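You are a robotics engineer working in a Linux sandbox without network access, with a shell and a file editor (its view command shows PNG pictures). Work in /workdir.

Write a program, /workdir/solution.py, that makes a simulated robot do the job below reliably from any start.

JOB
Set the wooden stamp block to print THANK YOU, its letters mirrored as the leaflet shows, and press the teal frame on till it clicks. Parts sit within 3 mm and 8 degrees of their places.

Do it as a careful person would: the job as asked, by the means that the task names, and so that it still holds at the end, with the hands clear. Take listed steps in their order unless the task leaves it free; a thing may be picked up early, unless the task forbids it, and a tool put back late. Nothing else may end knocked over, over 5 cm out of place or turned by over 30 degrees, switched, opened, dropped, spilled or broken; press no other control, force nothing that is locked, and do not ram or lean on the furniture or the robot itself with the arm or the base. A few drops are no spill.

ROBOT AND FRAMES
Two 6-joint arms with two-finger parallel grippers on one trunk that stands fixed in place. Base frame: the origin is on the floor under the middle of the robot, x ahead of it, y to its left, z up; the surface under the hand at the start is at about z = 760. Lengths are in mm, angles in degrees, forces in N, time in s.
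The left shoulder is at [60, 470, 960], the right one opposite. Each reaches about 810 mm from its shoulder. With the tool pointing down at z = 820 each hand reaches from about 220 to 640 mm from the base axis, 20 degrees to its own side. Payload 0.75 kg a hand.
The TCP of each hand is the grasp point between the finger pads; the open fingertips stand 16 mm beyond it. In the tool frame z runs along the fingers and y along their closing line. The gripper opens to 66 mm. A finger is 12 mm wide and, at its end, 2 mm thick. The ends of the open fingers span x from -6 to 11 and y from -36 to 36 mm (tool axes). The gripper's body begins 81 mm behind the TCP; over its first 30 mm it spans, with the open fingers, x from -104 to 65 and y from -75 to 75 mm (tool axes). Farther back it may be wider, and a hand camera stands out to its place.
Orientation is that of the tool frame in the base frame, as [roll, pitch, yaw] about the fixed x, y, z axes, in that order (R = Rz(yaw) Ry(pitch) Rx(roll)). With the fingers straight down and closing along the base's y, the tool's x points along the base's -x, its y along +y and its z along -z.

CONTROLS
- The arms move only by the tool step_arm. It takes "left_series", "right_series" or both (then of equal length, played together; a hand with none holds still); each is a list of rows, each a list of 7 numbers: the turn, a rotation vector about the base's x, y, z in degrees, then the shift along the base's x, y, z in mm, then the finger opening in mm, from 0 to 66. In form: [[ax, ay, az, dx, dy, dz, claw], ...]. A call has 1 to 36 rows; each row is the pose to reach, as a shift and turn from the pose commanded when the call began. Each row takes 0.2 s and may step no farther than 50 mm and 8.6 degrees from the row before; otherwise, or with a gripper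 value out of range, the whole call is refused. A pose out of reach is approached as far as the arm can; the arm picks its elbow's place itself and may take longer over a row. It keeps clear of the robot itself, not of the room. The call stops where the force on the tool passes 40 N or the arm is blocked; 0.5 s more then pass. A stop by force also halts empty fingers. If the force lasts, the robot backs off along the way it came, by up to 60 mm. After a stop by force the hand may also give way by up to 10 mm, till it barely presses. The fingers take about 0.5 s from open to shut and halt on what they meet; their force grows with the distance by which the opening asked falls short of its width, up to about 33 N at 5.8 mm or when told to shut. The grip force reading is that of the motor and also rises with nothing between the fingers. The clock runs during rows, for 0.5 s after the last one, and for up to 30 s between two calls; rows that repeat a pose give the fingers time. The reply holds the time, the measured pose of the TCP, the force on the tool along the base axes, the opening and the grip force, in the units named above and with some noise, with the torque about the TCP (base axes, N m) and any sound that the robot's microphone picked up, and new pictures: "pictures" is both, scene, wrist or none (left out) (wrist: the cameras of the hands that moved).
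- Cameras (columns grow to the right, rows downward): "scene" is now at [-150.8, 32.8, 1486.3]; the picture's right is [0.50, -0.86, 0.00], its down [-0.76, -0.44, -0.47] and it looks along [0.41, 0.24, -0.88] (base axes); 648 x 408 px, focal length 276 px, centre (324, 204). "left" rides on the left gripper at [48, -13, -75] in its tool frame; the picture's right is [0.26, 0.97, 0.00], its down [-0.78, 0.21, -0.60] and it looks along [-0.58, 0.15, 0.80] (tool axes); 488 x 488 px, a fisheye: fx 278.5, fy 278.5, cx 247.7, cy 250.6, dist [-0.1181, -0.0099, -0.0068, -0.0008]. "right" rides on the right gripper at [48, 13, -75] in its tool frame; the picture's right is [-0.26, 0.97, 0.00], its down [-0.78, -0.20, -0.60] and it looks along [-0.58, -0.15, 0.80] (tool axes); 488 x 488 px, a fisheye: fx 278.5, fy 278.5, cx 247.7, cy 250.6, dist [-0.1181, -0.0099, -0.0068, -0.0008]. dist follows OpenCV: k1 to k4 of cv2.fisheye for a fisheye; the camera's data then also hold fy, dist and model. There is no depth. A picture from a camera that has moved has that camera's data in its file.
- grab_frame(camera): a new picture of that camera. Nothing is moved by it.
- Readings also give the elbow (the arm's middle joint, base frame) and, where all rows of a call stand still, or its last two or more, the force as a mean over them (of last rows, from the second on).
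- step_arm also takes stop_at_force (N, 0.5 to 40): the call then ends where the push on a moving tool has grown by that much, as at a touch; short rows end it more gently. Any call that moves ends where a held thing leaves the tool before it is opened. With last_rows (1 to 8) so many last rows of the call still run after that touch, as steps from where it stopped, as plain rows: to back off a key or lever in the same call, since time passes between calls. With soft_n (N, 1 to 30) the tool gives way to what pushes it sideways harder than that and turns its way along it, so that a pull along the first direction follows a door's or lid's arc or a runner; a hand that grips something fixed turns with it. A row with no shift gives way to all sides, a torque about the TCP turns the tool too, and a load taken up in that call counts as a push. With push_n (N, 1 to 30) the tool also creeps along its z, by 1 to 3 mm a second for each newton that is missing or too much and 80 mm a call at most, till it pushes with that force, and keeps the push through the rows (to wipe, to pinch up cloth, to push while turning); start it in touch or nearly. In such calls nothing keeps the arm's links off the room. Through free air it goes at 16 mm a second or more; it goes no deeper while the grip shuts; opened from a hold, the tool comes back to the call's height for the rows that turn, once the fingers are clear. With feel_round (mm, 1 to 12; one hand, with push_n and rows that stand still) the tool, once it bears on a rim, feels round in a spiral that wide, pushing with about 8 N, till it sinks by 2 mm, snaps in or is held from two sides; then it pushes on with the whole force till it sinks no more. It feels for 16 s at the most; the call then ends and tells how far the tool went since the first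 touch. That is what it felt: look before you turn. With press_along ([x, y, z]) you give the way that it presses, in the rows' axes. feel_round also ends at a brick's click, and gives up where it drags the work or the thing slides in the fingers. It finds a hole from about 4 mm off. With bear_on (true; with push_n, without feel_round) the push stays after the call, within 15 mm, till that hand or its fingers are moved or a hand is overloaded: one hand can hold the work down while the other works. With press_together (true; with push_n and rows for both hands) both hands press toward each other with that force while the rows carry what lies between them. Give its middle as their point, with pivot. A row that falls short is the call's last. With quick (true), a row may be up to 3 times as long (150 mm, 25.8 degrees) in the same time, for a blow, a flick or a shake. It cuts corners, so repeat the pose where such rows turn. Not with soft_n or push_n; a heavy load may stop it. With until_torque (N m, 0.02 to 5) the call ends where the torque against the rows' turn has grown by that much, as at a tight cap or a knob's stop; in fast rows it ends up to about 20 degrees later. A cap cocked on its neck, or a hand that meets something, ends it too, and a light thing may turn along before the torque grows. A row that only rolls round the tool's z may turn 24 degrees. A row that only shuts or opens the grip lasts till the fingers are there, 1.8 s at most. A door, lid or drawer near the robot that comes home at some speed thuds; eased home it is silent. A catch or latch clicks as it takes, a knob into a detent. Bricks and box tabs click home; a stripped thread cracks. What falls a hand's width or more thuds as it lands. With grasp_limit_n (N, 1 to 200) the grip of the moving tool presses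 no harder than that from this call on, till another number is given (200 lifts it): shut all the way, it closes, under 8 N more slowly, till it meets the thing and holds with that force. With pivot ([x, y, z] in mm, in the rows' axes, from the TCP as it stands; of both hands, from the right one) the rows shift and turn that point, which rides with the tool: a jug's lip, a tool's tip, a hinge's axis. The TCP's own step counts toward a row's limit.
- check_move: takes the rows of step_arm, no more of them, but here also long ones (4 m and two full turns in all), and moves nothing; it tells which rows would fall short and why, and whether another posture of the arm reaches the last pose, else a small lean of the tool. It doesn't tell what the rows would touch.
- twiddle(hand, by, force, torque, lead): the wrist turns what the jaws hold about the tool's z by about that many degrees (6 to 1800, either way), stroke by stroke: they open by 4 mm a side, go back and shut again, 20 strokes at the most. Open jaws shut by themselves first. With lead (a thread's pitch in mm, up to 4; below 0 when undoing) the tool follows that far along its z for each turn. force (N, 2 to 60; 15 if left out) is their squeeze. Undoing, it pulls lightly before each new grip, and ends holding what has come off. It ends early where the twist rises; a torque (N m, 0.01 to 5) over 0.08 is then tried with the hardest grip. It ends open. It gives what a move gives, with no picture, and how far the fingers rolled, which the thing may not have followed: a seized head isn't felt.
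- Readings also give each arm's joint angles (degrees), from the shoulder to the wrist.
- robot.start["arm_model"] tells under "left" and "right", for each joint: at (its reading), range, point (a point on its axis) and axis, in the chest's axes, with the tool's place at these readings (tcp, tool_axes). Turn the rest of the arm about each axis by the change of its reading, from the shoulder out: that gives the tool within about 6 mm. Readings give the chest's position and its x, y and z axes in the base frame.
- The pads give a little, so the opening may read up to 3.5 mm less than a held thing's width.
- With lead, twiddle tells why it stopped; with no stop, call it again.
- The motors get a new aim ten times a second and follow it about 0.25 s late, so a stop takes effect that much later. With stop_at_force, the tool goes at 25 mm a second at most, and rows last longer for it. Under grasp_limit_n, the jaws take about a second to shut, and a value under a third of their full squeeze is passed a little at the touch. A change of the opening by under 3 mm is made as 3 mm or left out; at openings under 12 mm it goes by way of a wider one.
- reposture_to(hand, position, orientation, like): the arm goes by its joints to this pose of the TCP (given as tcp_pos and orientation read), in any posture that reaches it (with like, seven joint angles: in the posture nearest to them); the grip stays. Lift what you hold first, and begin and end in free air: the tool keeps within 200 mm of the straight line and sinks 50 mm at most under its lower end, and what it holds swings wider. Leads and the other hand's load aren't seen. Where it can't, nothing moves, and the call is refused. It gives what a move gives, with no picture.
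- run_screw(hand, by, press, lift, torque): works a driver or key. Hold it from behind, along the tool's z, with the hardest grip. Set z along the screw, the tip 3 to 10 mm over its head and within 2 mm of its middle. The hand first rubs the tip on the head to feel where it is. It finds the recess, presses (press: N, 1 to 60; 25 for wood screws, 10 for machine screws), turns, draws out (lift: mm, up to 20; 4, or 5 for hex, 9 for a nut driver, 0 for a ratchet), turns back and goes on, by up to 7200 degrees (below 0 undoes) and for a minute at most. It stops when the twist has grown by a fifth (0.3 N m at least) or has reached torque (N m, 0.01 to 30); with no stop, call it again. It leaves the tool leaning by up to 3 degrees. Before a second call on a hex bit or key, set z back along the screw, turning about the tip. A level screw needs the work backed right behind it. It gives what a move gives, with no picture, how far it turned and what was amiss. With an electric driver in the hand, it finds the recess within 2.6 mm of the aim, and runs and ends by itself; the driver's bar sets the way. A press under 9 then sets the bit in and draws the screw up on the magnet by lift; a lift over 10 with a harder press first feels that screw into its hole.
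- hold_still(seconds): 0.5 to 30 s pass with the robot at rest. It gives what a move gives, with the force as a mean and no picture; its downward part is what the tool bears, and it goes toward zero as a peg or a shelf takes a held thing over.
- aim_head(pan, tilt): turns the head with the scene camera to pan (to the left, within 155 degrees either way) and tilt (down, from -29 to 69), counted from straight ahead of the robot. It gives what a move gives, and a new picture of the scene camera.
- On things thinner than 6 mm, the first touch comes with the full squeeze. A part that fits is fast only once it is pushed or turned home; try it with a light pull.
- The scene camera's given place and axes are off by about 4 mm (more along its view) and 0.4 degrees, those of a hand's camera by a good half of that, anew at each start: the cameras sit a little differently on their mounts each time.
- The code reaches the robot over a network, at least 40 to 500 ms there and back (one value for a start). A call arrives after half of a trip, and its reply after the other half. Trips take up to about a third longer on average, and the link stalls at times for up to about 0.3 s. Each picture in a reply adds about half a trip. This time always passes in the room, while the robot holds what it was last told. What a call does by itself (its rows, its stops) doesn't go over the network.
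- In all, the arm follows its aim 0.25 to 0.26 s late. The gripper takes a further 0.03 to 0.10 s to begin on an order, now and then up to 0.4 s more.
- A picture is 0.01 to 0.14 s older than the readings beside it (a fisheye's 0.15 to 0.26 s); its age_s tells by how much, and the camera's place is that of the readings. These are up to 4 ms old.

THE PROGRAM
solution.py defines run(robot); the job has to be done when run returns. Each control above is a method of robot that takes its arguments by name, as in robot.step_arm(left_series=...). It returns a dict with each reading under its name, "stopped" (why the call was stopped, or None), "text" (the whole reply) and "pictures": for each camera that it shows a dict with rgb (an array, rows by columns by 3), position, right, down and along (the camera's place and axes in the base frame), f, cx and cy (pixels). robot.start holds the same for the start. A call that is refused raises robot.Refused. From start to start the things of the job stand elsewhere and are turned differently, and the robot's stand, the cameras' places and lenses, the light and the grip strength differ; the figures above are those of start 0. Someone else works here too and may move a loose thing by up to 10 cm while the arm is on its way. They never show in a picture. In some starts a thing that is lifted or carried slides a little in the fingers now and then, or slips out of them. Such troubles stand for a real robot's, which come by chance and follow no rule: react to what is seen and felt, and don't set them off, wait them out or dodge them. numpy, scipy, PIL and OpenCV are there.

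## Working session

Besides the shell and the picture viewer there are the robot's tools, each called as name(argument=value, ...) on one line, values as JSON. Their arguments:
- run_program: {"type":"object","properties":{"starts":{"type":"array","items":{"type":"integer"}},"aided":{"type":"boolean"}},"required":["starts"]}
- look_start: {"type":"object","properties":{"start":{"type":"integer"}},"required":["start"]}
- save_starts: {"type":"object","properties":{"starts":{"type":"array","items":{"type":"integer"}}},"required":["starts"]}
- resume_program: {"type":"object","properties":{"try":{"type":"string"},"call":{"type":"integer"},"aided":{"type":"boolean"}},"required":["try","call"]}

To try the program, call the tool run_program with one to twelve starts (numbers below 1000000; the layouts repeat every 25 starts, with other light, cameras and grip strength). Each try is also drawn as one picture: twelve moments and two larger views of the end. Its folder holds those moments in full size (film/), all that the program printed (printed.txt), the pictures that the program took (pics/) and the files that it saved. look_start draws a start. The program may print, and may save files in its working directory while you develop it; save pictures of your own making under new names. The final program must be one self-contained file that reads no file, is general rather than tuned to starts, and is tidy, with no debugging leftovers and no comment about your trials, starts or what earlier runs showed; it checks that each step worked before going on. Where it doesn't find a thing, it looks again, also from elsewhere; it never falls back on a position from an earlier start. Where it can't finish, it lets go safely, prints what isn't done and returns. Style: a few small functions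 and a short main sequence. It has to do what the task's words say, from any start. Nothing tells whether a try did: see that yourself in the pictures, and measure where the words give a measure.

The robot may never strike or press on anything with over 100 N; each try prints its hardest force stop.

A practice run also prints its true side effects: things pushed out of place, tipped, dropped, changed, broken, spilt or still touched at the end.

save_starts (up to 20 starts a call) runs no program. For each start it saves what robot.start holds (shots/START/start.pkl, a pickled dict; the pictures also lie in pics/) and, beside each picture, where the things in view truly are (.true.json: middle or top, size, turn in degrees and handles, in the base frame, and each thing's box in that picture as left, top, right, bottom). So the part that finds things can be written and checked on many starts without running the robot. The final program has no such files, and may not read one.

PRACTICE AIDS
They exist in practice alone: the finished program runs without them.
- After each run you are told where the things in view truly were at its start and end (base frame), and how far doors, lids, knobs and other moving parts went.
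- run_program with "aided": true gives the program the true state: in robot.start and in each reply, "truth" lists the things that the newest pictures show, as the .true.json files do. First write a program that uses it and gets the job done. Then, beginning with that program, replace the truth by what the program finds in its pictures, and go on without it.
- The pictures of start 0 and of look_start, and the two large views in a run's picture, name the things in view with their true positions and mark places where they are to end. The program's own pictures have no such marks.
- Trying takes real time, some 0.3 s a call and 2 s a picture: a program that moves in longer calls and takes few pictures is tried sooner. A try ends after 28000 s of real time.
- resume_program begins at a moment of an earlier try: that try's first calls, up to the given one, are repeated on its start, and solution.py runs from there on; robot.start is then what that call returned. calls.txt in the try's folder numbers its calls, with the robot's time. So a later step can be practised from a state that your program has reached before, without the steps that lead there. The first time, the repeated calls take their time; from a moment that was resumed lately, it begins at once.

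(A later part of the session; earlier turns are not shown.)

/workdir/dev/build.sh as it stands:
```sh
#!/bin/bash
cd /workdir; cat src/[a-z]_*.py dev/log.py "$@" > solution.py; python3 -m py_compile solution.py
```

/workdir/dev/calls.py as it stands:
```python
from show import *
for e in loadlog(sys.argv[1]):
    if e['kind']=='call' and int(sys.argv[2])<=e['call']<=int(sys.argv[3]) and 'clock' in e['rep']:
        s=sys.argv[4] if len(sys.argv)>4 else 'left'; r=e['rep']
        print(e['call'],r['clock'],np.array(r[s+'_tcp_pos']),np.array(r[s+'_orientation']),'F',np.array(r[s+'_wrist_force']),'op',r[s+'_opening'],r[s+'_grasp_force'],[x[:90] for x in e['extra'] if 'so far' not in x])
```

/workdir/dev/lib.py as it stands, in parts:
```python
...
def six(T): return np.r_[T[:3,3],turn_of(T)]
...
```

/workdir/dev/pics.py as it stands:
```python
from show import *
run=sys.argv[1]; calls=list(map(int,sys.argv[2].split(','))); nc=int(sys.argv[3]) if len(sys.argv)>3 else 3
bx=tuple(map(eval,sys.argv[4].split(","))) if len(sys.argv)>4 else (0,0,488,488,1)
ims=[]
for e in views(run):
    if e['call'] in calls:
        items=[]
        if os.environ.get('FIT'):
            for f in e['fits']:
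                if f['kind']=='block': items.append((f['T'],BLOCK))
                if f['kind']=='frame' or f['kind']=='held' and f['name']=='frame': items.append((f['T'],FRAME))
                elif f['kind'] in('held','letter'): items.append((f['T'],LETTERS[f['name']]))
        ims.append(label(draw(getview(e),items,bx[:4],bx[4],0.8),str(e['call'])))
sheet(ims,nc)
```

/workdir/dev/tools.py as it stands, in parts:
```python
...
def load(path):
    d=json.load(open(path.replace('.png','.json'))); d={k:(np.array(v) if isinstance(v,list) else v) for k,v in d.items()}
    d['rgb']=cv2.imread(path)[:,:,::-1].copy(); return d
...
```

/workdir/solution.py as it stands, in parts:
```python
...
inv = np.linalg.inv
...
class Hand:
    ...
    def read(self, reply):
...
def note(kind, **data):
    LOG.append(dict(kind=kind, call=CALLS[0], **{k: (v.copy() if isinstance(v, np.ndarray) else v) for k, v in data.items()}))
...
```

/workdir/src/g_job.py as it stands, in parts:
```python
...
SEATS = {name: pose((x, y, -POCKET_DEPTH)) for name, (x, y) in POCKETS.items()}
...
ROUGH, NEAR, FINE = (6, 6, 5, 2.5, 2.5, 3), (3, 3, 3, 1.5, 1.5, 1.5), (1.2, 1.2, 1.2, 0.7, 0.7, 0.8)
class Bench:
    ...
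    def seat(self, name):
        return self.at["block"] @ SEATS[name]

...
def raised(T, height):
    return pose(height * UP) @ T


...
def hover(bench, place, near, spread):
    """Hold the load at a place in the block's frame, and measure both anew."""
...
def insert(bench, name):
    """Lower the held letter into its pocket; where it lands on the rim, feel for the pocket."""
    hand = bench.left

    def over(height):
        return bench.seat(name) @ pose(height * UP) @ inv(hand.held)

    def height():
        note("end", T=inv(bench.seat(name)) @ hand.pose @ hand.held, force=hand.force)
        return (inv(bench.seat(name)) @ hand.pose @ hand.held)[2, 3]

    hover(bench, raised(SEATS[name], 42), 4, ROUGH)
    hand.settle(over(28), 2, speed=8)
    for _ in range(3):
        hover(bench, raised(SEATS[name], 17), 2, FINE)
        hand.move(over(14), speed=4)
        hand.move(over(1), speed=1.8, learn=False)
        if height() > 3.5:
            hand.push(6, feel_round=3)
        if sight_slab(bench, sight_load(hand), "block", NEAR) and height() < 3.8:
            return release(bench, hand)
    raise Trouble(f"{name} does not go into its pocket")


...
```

View /workdir/runs/026_start112/film.png

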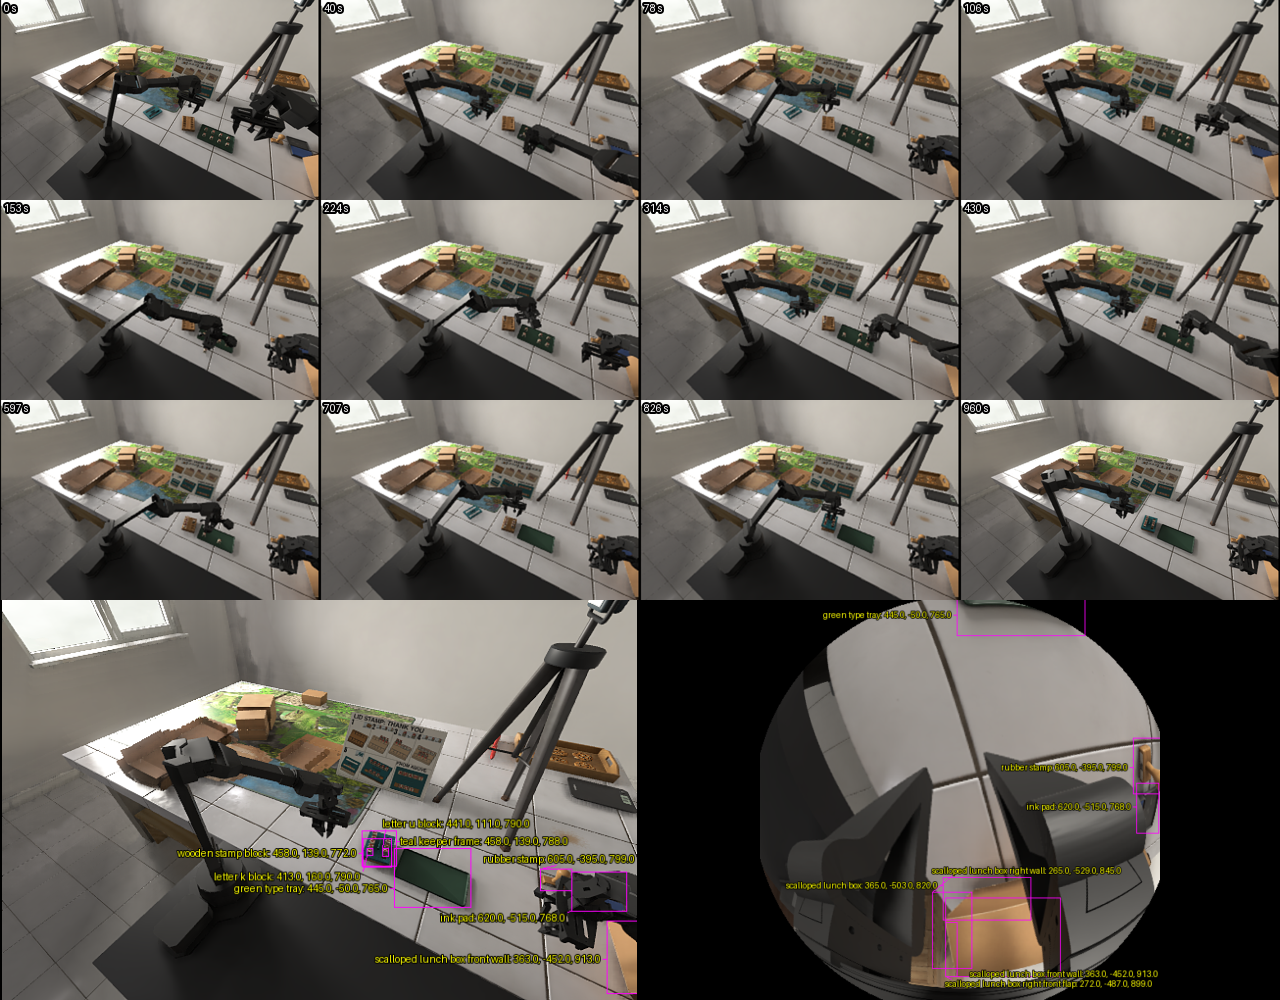

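```bash
cd /workdir; python3 dev/show.py 026_start110 trouble,follow,letter,block,held,end 108 140; echo; python3 dev/show.py 026_start113 trouble,follow,letter,block,held,end 106 130
```

```text
109 letter name=Y score=0.97 share=0.78 T=[417.2 -114.1 763.2   0.5   0.0 -90.5]
109 letter name=N score=0.98 share=0.68 T=[467.6 -114.3 764.9   3.1  -5.4 -89.9]
109 letter name=U score=0.96 share=0.83 T=[418.0 -66.5 763.5   2.1  -2.8 -90.5]
109 letter name=K score=0.97 share=0.67 T=[467.1 -65.9 763.4   1.0  -0.2 -90.8]
109 letter name=O score=0.96 share=0.76 T=[417.7  31.8 761.4   0.6  -0.5 -89.7]
110 right 1 miss [  0.0   0.4  -2.5] dq [ -0.8  -0.0  -0.6  -1.1   0.8  -0.2]
111 letter name=Y score=0.98 share=0.77 T=[417.3 -115.0 763.3  -0.6  -0.7 -90.8]
111 letter name=N score=0.98 share=0.68 T=[466.5 -114.4 765.8  -3.4  -2.2  89.7]
111 letter name=K score=0.97 share=0.72 T=[469.4 -66.0 762.1   4.0  -2.8 -91.1]
111 letter name=U score=0.97 share=0.84 T=[418.4 -66.5 762.2   2.0  -1.8 -90.7]
111 letter name=O score=0.96 share=0.82 T=[417.4  30.9 762.2   0.5   0.2 -91.7]
112 right 5 miss [  0.5   0.6  -0.6] dq [ -8.7  -0.2  -0.2  -0.3   0.4  -9.0]
113 letter name=N score=0.96 share=0.78 T=[467.6 -117.0 764.5  -0.5   0.1  89.8]
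113 letter name=Y score=0.96 share=0.84 T=[417.9 -116.9 766.5   0.9   0.3 -89.5]
113 letter name=U score=0.93 share=0.79 T=[417.7 -67.0 762.5   2.1   2.5 -92.2]
113 letter name=K score=0.97 share=0.7 T=[469.2 -67.0 761.7   3.4  -0.4 -90.2]
114 right 13 miss [ -0.0  -0.2  -0.5] dq [ 22.2   0.1  -0.3  -1.0   0.6  22.8]
115 letter name=N score=0.93 share=0.67 T=[464.3 -110.7 761.8  -0.0  -2.4  91.2]
115 letter name=Y score=0.93 share=0.69 T=[413.7 -110.8 762.5   0.5   0.5 -90.4]
115 letter name=U score=0.96 share=0.69 T=[413.8 -64.0 762.4  -2.0   0.3 -89.2]
115 letter name=K score=0.93 share=0.68 T=[463.0 -63.4 762.6  -1.1   1.2 -91.0]
115 letter name=A score=0.92 share=0.66 T=[464.5  33.0 762.5   0.6   1.7 -88.2]
116 right 19 miss [  2.6   2.0   8.1] dq [-26.5 -29.2  47.4   0.9 -18.6 -26.6]
118 left 59 miss [ -1.6   1.8  -8.8] dq [ 16.1  54.5 -78.4  -4.6  20.5 -184.3]
119 left 1 miss [ -2.4   1.6 -13.6] dq [  0.0  -2.0   2.4  -0.1  -2.1   0.2]
120 left 1 miss [ -1.3   0.3  -7.6] dq [ -0.0  -1.8   1.0  -0.1  -0.7   0.1]
121 left 1 miss [  0.9   1.8  -1.8] dq [ -0.0  -1.1   0.8  -0.1  -0.4   0.1]
123 letter name=A score=0.98 share=0.82 T=[473.2  27.9 766.8  -0.6   0.6 -88.9]
124 left 4 miss [ -0.9   0.8  -0.8] dq [ -0.3   5.8  -7.4   0.5   1.8  -1.3]
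125 letter name=A score=0.98 share=0.82 T=[473.0  27.6 766.3  -0.1   2.7 -88.8]
125 trouble text=a place is out of the left arm's reach
126 left 3 miss [ -1.1  -2.3   0.5] dq [  1.7  -4.7   4.5  -4.8  -2.2   2.4]
128 letter name=A score=0.96 share=0.83 T=[474.3  27.3 765.6   0.2   0.2 -89.2]
129 left 5 miss [ -0.4   0.1   0.7] dq [ -0.2   1.3   3.0  -0.5  -4.3   0.3]
130 letter name=A score=0.97 share=0.81 T=[473.7  27.8 766.3   0.4   0.9 -88.5]
131 left 3 miss [ -2.2   1.3  -3.1] dq [  0.2   2.2  -0.8  -0.5  -0.7   1.1]
132 left 1 miss [ -1.2   0.2  -2.1] dq [ -0.1   0.1  -0.7   0.0   0.2   0.1]
133 left 1 miss [  1.3  -0.8   2.7] dq [ -0.1  -0.2  -0.1   0.2  -0.0  -0.1]
134 left 1 miss [  1.9  -1.5   3.7] dq [  0.0  -0.1   0.6   0.0  -0.4   0.1]
136 left 6 miss [  1.8   0.2   0.7] dq [  0.0  -2.9  -3.9   0.2   6.8  -0.9]
137 left 13 miss [  1.1   0.4   3.1] dq [ 16.1 -16.2  30.8  -1.8 -12.5  18.4]
138 left 6 miss [ -2.4   2.4   0.1] dq [  0.1   5.0   1.5  -0.5  -5.8   1.3]
139 left 1 miss [ -1.7   3.9  -2.1] dq [ -0.0   0.6  -1.2  -0.2   0.5   0.1]
140 left 1 miss [ -0.3   1.7  -1.1] dq [  0.0   0.2  -0.8  -0.1   0.0  -0.1]

106 left 10 miss [  1.1  -1.6   9.3] dq [  1.6 -30.8  38.7   0.1  -8.4   1.5]
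107 right 29 miss [  0.3  -0.6  -5.5] dq [ 14.2  31.0 -48.7   0.4  19.3 -74.8]
109 letter name=N score=0.96 share=0.62 T=[472.1 -118.3 764.8   2.7  -3.2 -89.6]
109 letter name=Y score=0.95 share=0.77 T=[422.6 -118.4 763.5   1.3  -1.9 -91.8]
109 letter name=U score=0.94 share=0.76 T=[423.2 -69.5 764.4   3.0  -0.5 -91.1]
109 letter name=K score=0.94 share=0.64 T=[474.4 -69.7 763.5   3.7  -1.7 -91.6]
109 letter name=O score=0.95 share=0.78 T=[423.8  29.2 763.4   0.1   0.1 -88.2]
110 right 1 miss [ -0.2  -1.6  -1.6] dq [ -0.8  -0.3  -0.6  -0.9   0.8  -0.6]
111 letter name=N score=0.97 share=0.64 T=[472.0 -117.1 765.6   2.7  -0.9 -90.7]
111 letter name=Y score=0.97 share=0.74 T=[422.9 -117.7 763.8   1.0  -0.7 -91.7]
111 letter name=U score=0.95 share=0.79 T=[423.5 -68.9 764.2   1.9   0.1 -90.0]
111 letter name=K score=0.96 share=0.65 T=[475.5 -69.0 763.7   4.5  -2.9 -90.8]
111 letter name=O score=0.92 share=0.79 T=[424.4  30.4 763.7  -0.2  -0.4 -89.5]
112 right 5 miss [ -0.9  -1.3  -2.1] dq [ -8.3   0.1  -0.5  -1.0   0.3  -8.1]
113 letter name=Y score=0.95 share=0.77 T=[423.7 -114.4 767.0   2.3   1.0 -90.1]
113 letter name=N score=0.95 share=0.72 T=[473.5 -114.5 765.9   1.6   0.7 -91.3]
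113 letter name=U score=0.94 share=0.83 T=[423.2 -65.4 765.6  -0.6   1.6 -89.6]
113 letter name=K score=0.97 share=0.68 T=[475.0 -64.7 764.2   1.4   0.6 -89.9]
114 right 12 miss [  1.2   2.5  -1.1] dq [ 21.7  -0.1  -0.2   0.4  -0.1  21.8]
115 letter name=N score=0.89 share=0.69 T=[470.2 -121.3 763.5   2.3  -1.6  90.6]
115 letter name=Y score=0.91 share=0.74 T=[422.1 -122.0 762.5   2.7  -0.2 -90.8]
115 letter name=K score=0.81 share=0.66 T=[470.7 -72.9 765.1   3.4   1.4 -89.1]
115 letter name=U score=0.94 share=0.69 T=[423.7 -73.7 762.9   4.7  -0.8 -91.2]
115 letter name=O score=0.94 share=0.65 T=[426.5  23.2 761.9   3.4  -3.0 -90.3]
115 letter name=A score=0.78 share=0.39 T=[472.7  22.6 764.8   1.7  -0.2 139.0]
116 right 19 miss [  1.1  -0.1   8.1] dq [-26.0 -30.0  49.7  -0.8 -19.4 -25.8]
117 left 22 miss [ -1.2   3.2  -8.1] dq [ 13.9  51.3 -71.2  -1.5   9.4 -56.7]
118 left 1 miss [  0.5   1.4  -1.6] dq [  0.3  -0.1  -1.3  -0.7   0.9   0.8]
120 letter name=A score=0.97 share=0.77 T=[468.8  30.5 760.9   0.2   0.4 -89.0]
120 trouble text=a place is out of the left arm's reach
122 left 39 miss [  1.0   1.4  -4.6] dq [ -2.1   4.4  -8.5   5.2  11.6 128.8]
124 letter name=A score=0.96 share=0.78 T=[468.6  30.1 762.3   0.6   0.4 -89.4]
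125 left 4 miss [ -3.4  -0.7  -3.4] dq [  0.1   0.6   2.9   0.5  -4.1  -0.9]
126 left 1 miss [ -1.3   0.5  -5.6] dq [ -0.5  -0.6   0.6   0.6  -0.7  -0.8]
127 left 1 miss [ -1.0   0.7  -5.3] dq [ -0.2  -0.7   0.3   0.3  -0.2  -0.4]
128 left 1 miss [  0.1   1.1  -5.3] dq [ -0.1  -0.7   0.4   0.2  -0.2  -0.2]
129 letter name=A score=0.97 share=0.79 T=[468.5  29.9 762.1   0.3  -0.0 -89.3]
130 left 3 miss [ -0.5  -1.0   3.8] dq [  0.2   0.7   1.1  -0.3  -2.2   0.3]
```

```bash
cd /workdir; python3 dev/show.py 026_start112 trouble,letter,block,held,end,seated,extra 195 250; echo; python3 dev/show.py 026_start112 trouble,frame,block,held,end,extra,follow 405 450
```

```text
199 held name=N share=0.54 T=[431.7 165.9 820.7  -1.1   1.2  19.6] held=[ -2.9   0.3 -30.3  -0.7   1.8   0.1]
199 block share=0.78 T=[458.9 145.7 783.6  -1.1   0.1  19.2]
202 held name=N share=0.51 T=[430.8 165.1 793.1  -1.5   0.4  19.3] held=[ -2.6   0.2 -31.6  -2.2   2.6   0.4]
202 block share=0.72 T=[458.8 147.0 783.3   0.4  -0.0  19.4]
204 end T=[  3.1  -3.1   3.2  -0.7  -0.7  -0.0] force=4.5
205 held name=N share=0.63 T=[433.7 162.2 782.5   0.2  -1.4  19.9] held=[ -3.2   0.3 -29.7  -1.5   1.9   0.9]
205 block share=0.68 T=[458.7 146.6 783.5   0.3  -0.3  19.3]
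205 end T=[  2.6  -3.0   5.1  -0.3  -1.1   0.6] force=4.5
210 held name=N share=0.53 T=[431.1 163.9 793.3   1.0   0.2  19.4] held=[ -2.4   0.1 -32.0  -0.4   1.9   0.6]
210 block share=0.73 T=[458.5 146.1 783.5  -0.2   0.0  19.2]
212 end T=[  1.9   2.3   1.8  -0.2  -0.2   0.0] force=5.6
213 held name=N share=0.65 T=[430.5 166.6 781.1  -0.9  -0.8  18.6] held=[ -2.9   0.2 -30.1  -1.2   1.5  -0.0]
213 block share=0.64 T=[459.0 146.4 783.5   0.4   0.2  19.3]
213 end T=[  0.8   2.5   3.3  -1.5  -0.8  -0.7] force=5.6
216 block share=0.63 T=[458.8 146.2 784.0  -0.1  -0.1  19.2]
216 seated name=N T=[  0.3  -0.1   0.0   0.3   0.4  -2.6] share=0.23
216 trouble text=N does not sit in its pocket
219 letter name=N score=0.92 share=0.53 T=[432.4 160.4 775.5   0.1   4.6 -167.1]
221 letter name=N score=0.93 share=0.5 T=[432.0 159.5 776.5   1.2   1.4   9.4]
227 held name=N share=0.6 T=[432.7 162.0 822.8  -1.6   2.0  18.8] held=[ -4.7   0.5 -28.9  -0.9   2.7  -0.5]
227 block share=0.74 T=[455.0 135.8 784.7   0.2  -0.6   7.9]
230 held name=N share=0.52 T=[429.3 159.2 795.5  -0.8   0.3   8.5] held=[ -5.1   0.1 -28.3  -1.6   3.1   0.2]
230 block share=0.76 T=[454.4 136.2 783.4  -0.4   0.4   7.7]
232 end T=[  2.7  -0.9   1.4  -0.2  -0.4  -0.2] force=4.3
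233 held name=N share=0.71 T=[432.7 159.3 780.1   1.6  -1.2   7.2] held=[ -5.4   0.6 -27.0   0.1   2.2  -0.1]
233 block share=0.7 T=[455.2 136.4 783.4   0.2   0.1   7.8]
233 end T=[  1.8  -0.3   2.6   1.3  -1.3  -0.6] force=4.3
236 block share=0.7 T=[454.6 136.1 783.5   0.2  -0.2   7.7]
236 seated name=N T=[ -0.1  -0.4  -0.1   0.1  -0.0   0.4] share=0.71
241 letter name=K score=0.92 share=0.84 T=[469.1 -70.2 766.7   1.1  -0.6 -93.1]
243 letter name=K score=0.92 share=0.8 T=[468.1 -70.6 766.2  -0.3  -0.6 -92.9]

406 left 6 miss [ -2.7   1.2  -2.1] dq [ -0.0  -2.8  -1.8  -0.1   4.6   0.2]
407 block share=0.68 T=[454.6 136.8 784.2   0.9  -0.1   7.7]
408 left 4 miss [ -1.9   2.3  -2.0] dq [ -5.1   2.0  -6.0  -0.6   4.2  -4.9]
410 block share=0.72 T=[454.5 136.4 783.7  -0.6  -0.1   7.3]
411 left 3 miss [  1.0  -1.8   3.6] dq [  1.9  -2.5   8.6   0.6  -6.8   1.3]
412 block share=0.73 T=[454.2 136.6 784.0   0.3  -0.1   7.6]
413 left 30 miss [  5.2  -0.1   6.1] dq [-33.9 -20.8  38.7   0.5 -15.9 -62.2]
414 left 1 miss [  2.9   0.1   3.0] dq [  0.0   0.6   0.5   0.0   0.1   0.1]
416 frame share=0.86 T=[436.4 436.0 771.1   0.1  -2.3 -20.8]
417 left 5 miss [  1.7  -0.6   2.2] dq [ -1.1   2.1   3.7   0.6  -7.7  -2.5]
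418 frame share=0.82 T=[434.6 437.1 771.3   0.4  -0.0 -20.7]
419 left 4 miss [ -0.6   1.5  -0.4] dq [  0.0   2.6   0.9  -0.3  -3.6   0.1]
420 left 1 miss [ -0.9   0.7  -0.8] dq [  0.3   0.0  -0.2  -0.3   0.2   0.5]
422 left 6 miss [ -0.5  -0.5   0.8] dq [ -0.0  -6.7  -1.7  -0.4   8.4   0.5]
423 left 1 miss [  0.1   0.1   0.4] dq [ -0.0  -1.5  -0.7  -0.1   2.2   0.1]
424 left 31 miss [ -3.3   1.6  -6.0] dq [ 35.7  22.9 -38.6  -2.1  14.9  65.4]
425 left 1 miss [ -1.1  -0.9   0.3] dq [ -0.2  -0.1  -1.0   0.3   0.6  -0.0]
426 ['stopped in row 6 (left hand): the held thing left the tool; the commanded pose is now the measured one']
426 trouble text=the left arm was stopped: stopped in row 6 (left hand): the held thing left the tool; the commanded pose is now the measured one
428 left 6 miss [ -1.4   1.3  -6.3] dq [ -0.0  -2.6  -2.2  -0.0   4.8   0.0]
429 left 2 miss [ -0.5   1.6  -2.8] dq [ -0.1  -1.7  -0.7   0.1   1.0   0.2]
431 frame share=0.81 T=[452.9 135.7 803.7  -0.5   4.1   6.4]
432 left 7 miss [  0.1  -0.6  -0.7] dq [ -1.0   4.6  -0.3   3.5  -1.9  -3.9]
433 frame share=0.77 T=[455.3 136.1 803.8  -0.3   3.9   6.6]
434 left 3 miss [  1.3  -0.1   1.3] dq [ -0.1   1.5   0.7  -0.2  -2.4   0.2]
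435 left 1 miss [  0.1   0.5  -1.0] dq [  0.1  -0.0   0.3   0.0  -0.2  -0.0]
437 left 6 miss [ -1.7  -1.1  -1.9] dq [ -0.0  -3.8  -3.1  -0.2   6.9   0.4]
438 left 32 miss [  3.9   0.8   7.2] dq [-34.7 -23.0  44.3  -0.7 -23.5 -62.3]
439 left 7 miss [  1.1   0.3   1.5] dq [  0.1   7.6   2.2   0.7  -8.6  -0.7]
440 left 3 miss [ -0.2  -0.0   0.1] dq [  0.0   0.6   0.1   0.0  -0.7  -0.0]
441 left 3 miss [ -0.3  -0.1   0.9] dq [  0.0   0.6   0.1   0.0  -0.7  -0.0]
442 left 3 miss [  0.3   0.1   2.6] dq [  0.0   0.6   0.1   0.0  -0.6  -0.0]
444 left 6 miss [  0.2  -1.3   1.8] dq [ -0.0  -4.7  -1.0  -0.3   5.7   0.4]
445 left 1 miss [ -0.4   0.5   2.1] dq [ -0.0  -1.7  -0.6  -0.1   2.3   0.2]
446 left 32 miss [ -2.5   1.0  -5.1] dq [ 33.7  24.6 -47.1  -2.3  22.8  63.7]
447 left 1 miss [  1.6   0.1  -0.2] dq [ -0.1  -0.4  -0.3   0.1  -0.1   0.3]
449 block share=0.72 T=[451.0 137.0 784.9   0.1   2.4   7.2]
450 left 3 miss [ -2.0   0.5  -5.3] dq [  1.4  -1.0   6.4   1.7  -3.7   0.1]
```

```bash
cd /workdir; FIT=1 python3 dev/pics.py 026_start112 213,216,219,221 2 120,140,400,420,2; python3 - <<'E'
import pickle,glob
s=pickle.load(open('shots/10/start.pkl','rb'))
print(s['arm_model']['left']['range'])
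E
python3 dev/calls.py 026_start110 120 128 left
```

```text
[[-175.0, 175.0], [-104.0, 70.0], [0.0, 0.0], [2.0, 178.0], [-175.0, 175.0], [-105.0, 126.0], [-175.0, 175.0]]
120 262.8 [458.1  32.6 825.4] [179.8  -3.3   1.7] F [ 11.6 -13.3  -5.3] op 28.2 0.0 []
121 264.2 [460.1  34.2 831.2] [179.3  -4.0   2.0] F [ 19.6 -22.3  -2.5] op 28.2 0.2 []
122 266.1 [460.2  34.4 831.6] [179.2  -4.0   2.0] F [ 16.4 -18.9  -2.3] op 34.2 0.0 []
124 268.6 [467.4  28.6 809.6] [179.1  -3.4   1.4] F [-23.3  25.5   0.5] op 34.2 0.1 []
126 271.3 [465.9  24.4 836.8] [179.9  -8.3   0.9] F [ 24.4 -27.3  -1.6] op 34.2 0.1 []
127 273.0 [465.6  24.3 837.3] [179.9  -8.3   0.9] F [ 21.4 -25.5  -1.8] op 34.2 0.1 []
```

View /tmp/a.png

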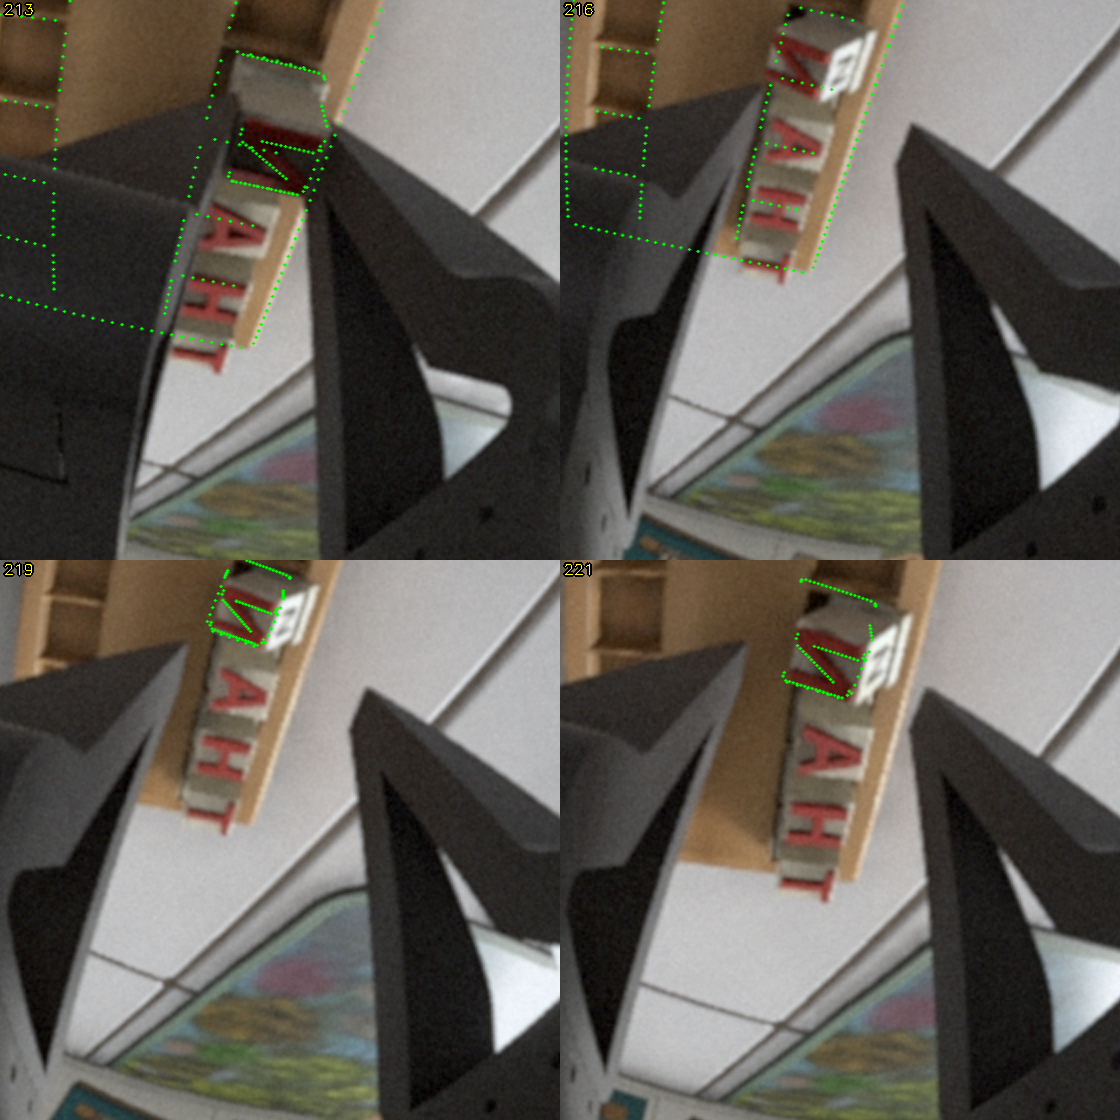

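```bash
cd /workdir; cat > dev/ins.py <<'E'
import sys; sys.path.insert(0,'/workdir/dev')
from show import *
rows=[]
for pat in sys.argv[1:]:
  for d in sorted(glob.glob('/workdir/runs/'+pat)):
    if not os.path.exists(d+'/log.pkl'): continue
    L=[e for e in pickle.load(open(d+'/log.pkl','rb')) if e['kind'] in('end','seated','held','block')]
    load=None
    for i,e in enumerate(L):
        if e['kind']=='held': load=e['name']
        if e['kind']=='end' and load!='frame' and L[i-1]['kind']=='block' and L[i-1]['call']==e['call'] and L[i-2]['kind']=='held' and L[i-2]['call']==e['call']:
            nxt=next((f for f in L[i+1:] if f['kind'] in('seated','held')),None)
            res='retry' if nxt is None or nxt['kind']=='held' else f"share {nxt['share']:.2f} {six(nxt['T'])}"
            rows.append((os.path.basename(d),e['call'],load,six(e['T']),res))
rows.sort(key=lambda r:-r[3][2])
print(len(rows))
for r in rows[:28]: print(*r)
A=np.array([r[3] for r in rows if r[4]!='retry']); print(np.percentile(A,[1,10,50,90,99],axis=0))
print('lateral'); rows.sort(key=lambda r:-abs(r[3][:2]).max())
for r in rows[:14]: print(*r)
E
python3 dev/ins.py '019_*' '026_*' '018_*' '017_*'
```

```text
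118
026_start112 205 N [  2.6  -3.0   5.1  -0.3  -1.1   0.6] retry
026_start112 331 Y [  1.8   0.1   4.1   0.1  -7.8  -0.7] retry
019_start5 196 N [  0.4  -0.6   4.0   0.3  -1.5  -0.5] retry
026_start112 324 Y [  2.2   1.2   3.9  -0.8   0.6   0.6] retry
019_start23 45 T [  1.2   0.9   3.8   0.8  -2.4   0.5] retry
026_start114 317 O [ -0.9  -0.2   3.6  -0.3   2.6   0.5] share 0.85 [ -0.0  -0.1   0.0   0.1  -0.0   0.1]
026_start116 267 K [ -0.2  -0.5   3.6   0.3  -1.0  -0.7] share 0.79 [ -0.0  -0.1  -0.0  -0.2  -0.3   0.0]
026_start112 213 N [  0.8   2.5   3.3  -1.5  -0.8  -0.7] share 0.23 [  0.3  -0.1   0.0   0.3   0.4  -2.6]
026_start112 45 T [  0.9  -0.5   3.2   0.1  -0.9  -0.3] share 0.76 [  0.0  -0.0  -0.1  -0.0  -0.0   0.2]
026_start109 341 O [ -0.4   0.4   3.2   0.9   1.0  -0.7] share 0.86 [ -0.1  -0.0   0.0   0.0  -0.1   0.1]
026_start113 208 N [  1.1  -0.3   3.2  -0.0  -0.6   0.0] share 0.78 [ -0.1  -0.2  -0.2   0.1   0.1   0.1]
026_start111 227 K [  0.4  -0.3   3.0  -0.4  -1.4   0.4] share 0.79 [  0.1  -0.1   0.1  -0.1  -0.3  -0.2]
026_start110 102 H [  0.2   0.0   2.9   0.5  -0.8   0.1] share 0.87 [ -0.0  -0.1  -0.1   0.0   0.1  -0.1]
026_start116 308 Y [  1.3   1.0   2.9  -0.4   0.1   0.0] share 0.81 [  0.0  -0.0  -0.1  -0.1   0.0   0.1]
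026_start113 304 Y [  1.0  -0.3   2.8   0.7   0.1  -0.2] share 0.82 [ -0.1   0.1  -0.1  -0.1  -0.1   0.5]
026_start113 102 H [ -0.7   0.3   2.8   0.7   1.2   0.7] share 0.86 [ -0.1  -0.0  -0.2  -0.1   0.0   0.2]
019_start6 244 K [ -0.4   0.2   2.8  -0.1   0.7  -0.5] share 0.80 [  0.0   0.0   0.0  -0.1  -0.2  -0.3]
026_start116 369 U [  0.8   0.3   2.8   0.2  -1.7   0.7] share 0.85 [  0.0  -0.1  -0.1   0.0  -0.1  -0.1]
026_start111 186 N [  0.8   0.3   2.7   0.3  -1.1   0.2] share 0.80 [  0.0  -0.1  -0.1  -0.1   0.1   0.8]
026_start112 97 H [  1.6   1.4   2.7   0.9  -0.4   0.5] share 0.78 [ -0.3  -0.3  -0.3   0.1  -0.0   0.4]
019_start23 274 Y [  0.9  -0.2   2.7   0.3  -1.7   0.1] share 0.79 [  0.0  -0.1  -0.1   0.0   0.0  -0.3]
026_start109 219 N [ -0.5  -1.0   2.6  -1.3   0.3  -0.5] share 0.77 [ -0.0  -0.1  -0.1  -0.0   0.2   0.2]
026_start112 233 N [  1.8  -0.3   2.6   1.3  -1.3  -0.6] share 0.71 [ -0.1  -0.4  -0.1   0.1  -0.0   0.4]
026_start109 112 H [ -0.6  -0.2   2.6  -0.6   0.3   0.0] share 0.85 [ -0.1  -0.2  -0.2   0.1   0.2   0.0]
026_start111 46 T [  1.6  -0.1   2.5   0.8  -3.1   0.2] share 0.84 [  0.5  -0.2   0.0   0.1   0.4   0.7]
019_start15 62 T [  0.5  -0.6   2.5  -0.6   0.4   0.4] share 0.81 [  0.8  -0.2   0.1   0.0   0.7   0.6]
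026_start109 319 Y [  0.7   0.6   2.4  -0.3  -0.9   0.6] share 0.83 [ -0.0  -0.1  -0.1   0.0  -0.0   0.3]
026_start109 264 K [ -0.3  -0.6   2.4  -0.6   0.2   0.2] share 0.84 [ -0.0   0.1  -0.1  -0.1   0.1   0.3]
[[ -0.7  -1.0  -3.0  -2.1  -5.2  -1.2]
 [ -0.2  -0.5  -0.6  -0.8  -3.7  -0.7]
 [  0.8   0.1   1.1   0.1  -1.1   0.1]
 [  2.0   0.7   2.8   1.1   0.4   0.7]
 [  3.4   1.3   3.5   1.8   2.0   1.0]]
lateral
019_start6 374 U [  3.7   0.7  -2.7   1.8  -4.6   1.0] share 0.85 [  0.1  -0.1  -0.0   0.0  -0.2   0.4]
026_start108 361 U [  3.5  -0.1  -3.2  -0.4  -3.9   0.3] share 0.86 [  0.1  -0.3  -0.0   0.1  -0.2   0.5]
026_start110 367 U [  3.0  -0.2  -1.8  -2.2  -5.2  -0.3] share 0.89 [  0.0  -0.1  -0.0  -0.0  -0.1   0.2]
026_start112 205 N [  2.6  -3.0   5.1  -0.3  -1.1   0.6] retry
026_start112 157 A [  2.7  -0.5  -1.1  -0.6  -5.3  -1.0] share 0.72 [ -0.1  -0.1  -0.1  -0.0  -0.1   0.5]
026_start112 280 K [  2.6   0.1  -3.1  -0.8  -2.8  -1.2] share 0.78 [ -0.0  -0.1  -0.1   0.0   0.1  -0.6]
026_start112 213 N [  0.8   2.5   3.3  -1.5  -0.8  -0.7] share 0.23 [  0.3  -0.1   0.0   0.3   0.4  -2.6]
026_start108 292 Y [  2.4   0.3   0.0   0.4  -4.6   0.1] share 0.87 [  0.1  -0.1  -0.0   0.1   0.1  -0.2]
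026_start108 52 T [  2.3   0.5   0.2  -0.1  -4.9  -0.5] share 0.86 [  0.3  -0.2  -0.0   0.0   0.3   0.2]
026_start108 153 A [  2.3   0.1  -0.1  -0.5  -4.8   0.1] share 0.81 [  0.1   0.1   0.0  -0.0  -0.1  -0.4]
026_start112 324 Y [  2.2   1.2   3.9  -0.8   0.6   0.6] retry
019_start5 243 K [  2.1   0.9  -0.6   1.4  -5.0  -0.4] share 0.69 [  0.1   0.1   0.1  -0.2  -0.6  -1.3]
019_start7 313 O [  2.1   0.7   0.1   1.7  -3.9  -0.2] share 0.87 [ -0.1  -0.0   0.0  -0.0  -0.1   0.1]
019_start15 245 K [  2.1  -0.6   0.5  -0.5  -4.1   0.5] share 0.82 [  0.1  -0.1  -0.0  -0.1   0.0   0.3]
```

```bash
cd /workdir; python3 - <<'E'
p='src/g_job.py'; s=open(p).read()
old=s[s.index("    def height():\n"):s.index("    hover(bench, raised(SEATS[name], 42), 4, ROUGH)")]
new='''    def offset():
        note("end", T=inv(bench.seat(name)) @ hand.pose @ hand.held, force=hand.force)
        return (inv(bench.seat(name)) @ hand.pose @ hand.held)[:3, 3]

'''
s=s.replace(old,new)
s=s.replace("        if height() > 3.5:\n","        if offset()[2] > 3.5:\n")
s=s.replace('''"block", NEAR) and height() < 3.8:''','''"block", NEAR) and offset()[2] < 3.8 and abs(offset()[1]) < 1.8:''')
open(p,'w').write(s)
E
dev/build.sh; grep -n "offset()" solution.py
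```

```text
884:    def offset():
894:        if offset()[2] > 3.5:
896:        if sight_slab(bench, sight_load(hand), "block", NEAR) and offset()[2] < 3.8 and abs(offset()[1]) < 1.8:
```

run_program(starts=[118,119,120,121,122,124,200,201,202,203,204,205])

```text
start 118: the program ran to its end; ended at 776 s after 399 calls; force stops 0; side effects: none; picture: runs/027_start118/film.png
truly, at the start (base frame, mm): wooden stamp block middle [404.0, 165.0, 772.0], turned -60.0 degrees; letter a block middle [475.0, 31.0, 776.0], turned -90.0 degrees; letter h block middle [475.0, -17.0, 776.0], turned -90.0 degrees; letter k block middle [474.0, -65.0, 776.0], turned -90.0 degrees; letter n block middle [474.0, -113.0, 776.0], turned -90.0 degrees; letter o block middle [425.0, 32.0, 776.0], turned -90.0 degrees; letter t block middle [425.0, -16.0, 776.0], turned -90.0 degrees; letter u block middle [424.0, -64.0, 776.0], turned -90.0 degrees; letter y block middle [424.0, -112.0, 776.0], turned -90.0 degrees; teal keeper frame middle [443.0, 383.0, 772.0], turned -15.0 degrees; green type tray middle [450.0, -41.0, 765.0], turned -90.0 degrees; scalloped lunch box front wall middle [363.0, -452.0, 913.0], turned to 71.9 degrees (shut 0.0, open 90.0); scalloped lunch box right front flap middle [272.0, -487.0, 899.0], turned to 82.6 degrees (shut 0.0, open 90.0); scalloped lunch box left front flap middle [457.0, -479.0, 900.0], turned to 82.5 degrees (shut 0.0, open 90.0); scalloped lunch box middle [365.0, -503.0, 820.0], turned -178.0 degrees
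truly, at the end (base frame, mm): wooden stamp block middle [404.0, 165.0, 772.0], turned -60.0 degrees; letter a block middle [426.0, 179.0, 790.0], turned -60.0 degrees; letter k block middle [405.0, 215.0, 790.0], turned -60.0 degrees; letter n block middle [416.0, 197.0, 790.0], turned -60.0 degrees; letter o block middle [382.0, 152.0, 790.0], turned -60.0 degrees; letter t block middle [448.0, 142.0, 790.0], turned -60.0 degrees; letter u block middle [371.0, 170.0, 790.0], turned -60.0 degrees; letter y block middle [392.0, 134.0, 790.0], turned -60.0 degrees; teal keeper frame middle [404.0, 165.0, 788.0], turned -60.0 degrees; scalloped lunch box front wall middle [363.0, -452.0, 913.0], turned to 71.9 degrees (shut 0.0, open 90.0); scalloped lunch box right front flap middle [272.0, -487.0, 899.0], turned to 82.6 degrees (shut 0.0, open 90.0); scalloped lunch box left front flap middle [457.0, -479.0, 900.0], turned to 82.5 degrees (shut 0.0, open 90.0); scalloped lunch box middle [365.0, -503.0, 820.0], turned -178.0 degrees; scalloped lunch box right wall middle [265.0, -529.0, 845.0], turned to 69.4 degrees (shut 0.0, open 90.0); scalloped lunch box left wall middle [468.0, -521.0, 845.0], turned to 69.0 degrees (shut 0.0, open 90.0); green type tray middle [450.0, -40.0, 765.0], turned -90.0 degrees
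truly, parts that move: scalloped lunch box front wall turns from 0 (shut) to 90 (open) degrees: 71.9 at the start, 71.9 to 71.9 on the way, 71.9 at the end; scalloped lunch box right front flap turns from 0 (shut) to 90 (open) degrees: 82.6 at the start, 82.6 to 82.6 on the way, 82.6 at the end; scalloped lunch box left front flap turns from 0 (shut) to 90 (open) degrees: 82.5 at the start, 82.5 to 82.5 on the way, 82.5 at the end; scalloped lunch box right wall turns from 0 (shut) to 90 (open) degrees: 69.4 at the start, 69.4 to 69.4 on the way, 69.4 at the end; scalloped lunch box left wall turns from 0 (shut) to 90 (open) degrees: 69 at the start, 69 to 69 on the way, 69 at the end
Mishap: N was not where it had been.
The frame has clicked home.
cpu 14

start 119: the program ran to its end; ended at 994 s after 562 calls; force stops 1, the hardest at 40 N; side effects: none; picture: runs/027_start119/film.png
truly, at the start (base frame, mm): wooden stamp block middle [400.0, 163.0, 772.0], turned 153.0 degrees; letter a block middle [470.0, 22.0, 776.0], turned -90.0 degrees; letter h block middle [470.0, -26.0, 776.0], turned -90.0 degrees; letter k block middle [470.0, -74.0, 776.0], turned -90.0 degrees; letter n block middle [470.0, -122.0, 776.0], turned -90.0 degrees; letter o block middle [420.0, 22.0, 776.0], turned -90.0 degrees; letter t block middle [420.0, -26.0, 776.0], turned -90.0 degrees; letter u block middle [420.0, -74.0, 776.0], turned -90.0 degrees; letter y block middle [420.0, -122.0, 776.0], turned -90.0 degrees; teal keeper frame middle [387.0, 368.0, 770.0], turned 135.0 degrees; green type tray middle [445.0, -50.0, 765.0], turned -90.0 degrees; scalloped lunch box front wall middle [363.0, -452.0, 913.0], turned to 71.9 degrees (shut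 0.0, open 90.0); scalloped lunch box right front flap middle [272.0, -487.0, 899.0], turned to 82.6 degrees (shut 0.0, open 90.0); scalloped lunch box left front flap middle [457.0, -479.0, 900.0], turned to 82.5 degrees (shut 0.0, open 90.0); scalloped lunch box middle [365.0, -503.0, 820.0], turned -178.0 degrees; scalloped lunch box right wall middle [265.0, -529.0, 845.0], turned to 69.4 degrees (shut 0.0, open 90.0)
truly, at the end (base frame, mm): wooden stamp block middle [369.0, 180.0, 772.0], turned 164.0 degrees; letter a block middle [375.0, 204.0, 790.0], turned -16.0 degrees; letter h block middle [396.0, 199.0, 790.0], turned -15.0 degrees; letter k block middle [335.0, 216.0, 790.0], turned -16.0 degrees; letter n block middle [355.0, 211.0, 790.0], turned -16.0 degrees; letter o block middle [362.0, 154.0, 790.0], turned -16.0 degrees; letter t block middle [416.0, 193.0, 790.0], turned -16.0 degrees; letter u block middle [341.0, 160.0, 790.0], turned -16.0 degrees; letter y block middle [381.0, 149.0, 790.0], turned -16.0 degrees; teal keeper frame middle [369.0, 180.0, 788.0], turned 164.0 degrees; scalloped lunch box front wall middle [363.0, -452.0, 913.0], turned to 71.9 degrees (shut 0.0, open 90.0); scalloped lunch box right front flap middle [272.0, -487.0, 899.0], turned to 82.6 degrees (shut 0.0, open 90.0); scalloped lunch box middle [365.0, -503.0, 820.0], turned -178.0 degrees; scalloped lunch box right wall middle [265.0, -529.0, 845.0], turned to 69.4 degrees (shut 0.0, open 90.0); scalloped lunch box left wall middle [468.0, -521.0, 845.0], turned to 69.0 degrees (shut 0.0, open 90.0); green type tray middle [445.0, -50.0, 765.0], turned -90.0 degrees
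truly, parts that move: scalloped lunch box front wall turns from 0 (shut) to 90 (open) degrees: 71.9 at the start, 71.9 to 71.9 on the way, 71.9 at the end; scalloped lunch box right front flap turns from 0 (shut) to 90 (open) degrees: 82.6 at the start, 82.6 to 82.6 on the way, 82.6 at the end; scalloped lunch box left front flap turns from 0 (shut) to 90 (open) degrees: 82.5 at the start, 82.5 to 82.5 on the way, 82.5 at the end; scalloped lunch box right wall turns from 0 (shut) to 90 (open) degrees: 69.4 at the start, 69.4 to 69.4 on the way, 69.4 at the end; scalloped lunch box left wall turns from 0 (shut) to 90 (open) degrees: 69 at the start, 69 to 69 on the way, 69 at the end
Mishap: T does not go into its pocket.
Mishap: T has slid in the fingers.
Mishap: T does not go into its pocket.
Mishap: the left arm was stopped: stopped in row 4 (left hand): the force on the tool passed its limit at 40 N (the readings are from after the stop); the commanded pose is now the measured one.
The frame has clicked home.
cpu 15

start 120: the program ran to its end; ended at 632 s after 336 calls; force stops 0; side effects: stamp o is still touched; picture: runs/027_start120/film.png
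truly, at the start (base frame, mm): wooden stamp block middle [476.0, 155.0, 772.0], turned 33.0 degrees; letter a block middle [470.0, 22.0, 776.0], turned -90.0 degrees; letter h block middle [470.0, -26.0, 776.0], turned -90.0 degrees; letter k block middle [470.0, -74.0, 776.0], turned -90.0 degrees; letter n block middle [470.0, -122.0, 776.0], turned -90.0 degrees; letter o block middle [420.0, 22.0, 776.0], turned -90.0 degrees; letter t block middle [420.0, -26.0, 776.0], turned -90.0 degrees; letter u block middle [420.0, -74.0, 776.0], turned -90.0 degrees; letter y block middle [420.0, -122.0, 776.0], turned -90.0 degrees; teal keeper frame middle [453.0, 406.0, 772.0], turned -112.0 degrees; green type tray middle [445.0, -50.0, 765.0], turned -90.0 degrees; scalloped lunch box front wall middle [363.0, -452.0, 913.0], turned to 71.9 degrees (shut 0.0, open 90.0); scalloped lunch box right front flap middle [272.0, -487.0, 899.0], turned to 82.6 degrees (shut 0.0, open 90.0); scalloped lunch box left front flap middle [456.0, -479.0, 900.0], turned to 82.5 degrees (shut 0.0, open 90.0); scalloped lunch box middle [365.0, -503.0, 820.0], turned -178.0 degrees; scalloped lunch box right wall middle [265.0, -529.0, 845.0], turned to 69.4 degrees (shut 0.0, open 90.0)
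truly, at the end (base frame, mm): wooden stamp block middle [476.0, 156.0, 772.0], turned 32.0 degrees; letter a block middle [462.0, 178.0, 790.0], turned 32.0 degrees; letter h block middle [480.0, 189.0, 790.0], turned 32.0 degrees; letter k block middle [427.0, 155.0, 790.0], turned 32.0 degrees; letter n block middle [444.0, 167.0, 790.0], turned 32.0 degrees; letter o block middle [421.0, 22.0, 776.0], turned -90.0 degrees; letter t block middle [497.0, 200.0, 790.0], turned 32.0 degrees; letter u block middle [420.0, -74.0, 776.0], turned -90.0 degrees; letter y block middle [507.0, 145.0, 790.0], turned 33.0 degrees; teal keeper frame middle [453.0, 406.0, 772.0], turned -112.0 degrees; green type tray middle [445.0, -50.0, 765.0], turned -90.0 degrees; scalloped lunch box front wall middle [363.0, -452.0, 913.0], turned to 71.9 degrees (shut 0.0, open 90.0); scalloped lunch box right front flap middle [272.0, -487.0, 899.0], turned to 82.6 degrees (shut 0.0, open 90.0); scalloped lunch box left front flap middle [456.0, -479.0, 900.0], turned to 82.5 degrees (shut 0.0, open 90.0); scalloped lunch box middle [365.0, -503.0, 820.0], turned -178.0 degrees; scalloped lunch box right wall middle [265.0, -529.0, 845.0], turned to 69.4 degrees (shut 0.0, open 90.0)
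truly, parts that move: scalloped lunch box front wall turns from 0 (shut) to 90 (open) degrees: 71.9 at the start, 71.9 to 71.9 on the way, 71.9 at the end; scalloped lunch box right front flap turns from 0 (shut) to 90 (open) degrees: 82.6 at the start, 82.6 to 82.6 on the way, 82.6 at the end; scalloped lunch box left front flap turns from 0 (shut) to 90 (open) degrees: 82.5 at the start, 82.5 to 82.5 on the way, 82.5 at the end; scalloped lunch box right wall turns from 0 (shut) to 90 (open) degrees: 69.4 at the start, 69.4 to 69.4 on the way, 69.4 at the end; scalloped lunch box left wall turns from 0 (shut) to 90 (open) degrees: 69 at the start, 69 to 69 on the way, 69 at the end
Mishap: a move was refused: row 1 steps farther than a row can; nothing moved.
Mishap: a move was refused: row 1 steps farther than a row can; nothing moved.
Mishap: a move was refused: row 1 steps farther than a row can; nothing moved.
Mishap: a move was refused: row 1 steps farther than a row can; nothing moved.
Mishap: a move was refused: row 1 steps farther than a row can; nothing moved.
Mishap: a move was refused: row 1 steps farther than a row can; nothing moved.
Mishap: a move was refused: row 1 steps farther than a row can; nothing moved.
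Mishap: a move was refused: row 1 steps farther than a row can; nothing moved.
Mishap: a move was refused: row 1 steps farther than a row can; nothing moved.
Mishap: a move was refused: row 1 steps farther than a row can; nothing moved.
Mishap: a move was refused: row 1 steps farther than a row can; nothing moved.
Mishap: a move was refused: row 1 steps farther than a row can; nothing moved.
Mishap: a move was refused: row 1 steps farther than a row can; nothing moved.
Mishap: a move was refused: row 1 steps farther than a row can; nothing moved.
Mishap: a move was refused: row 1 steps farther than a row can; nothing moved.
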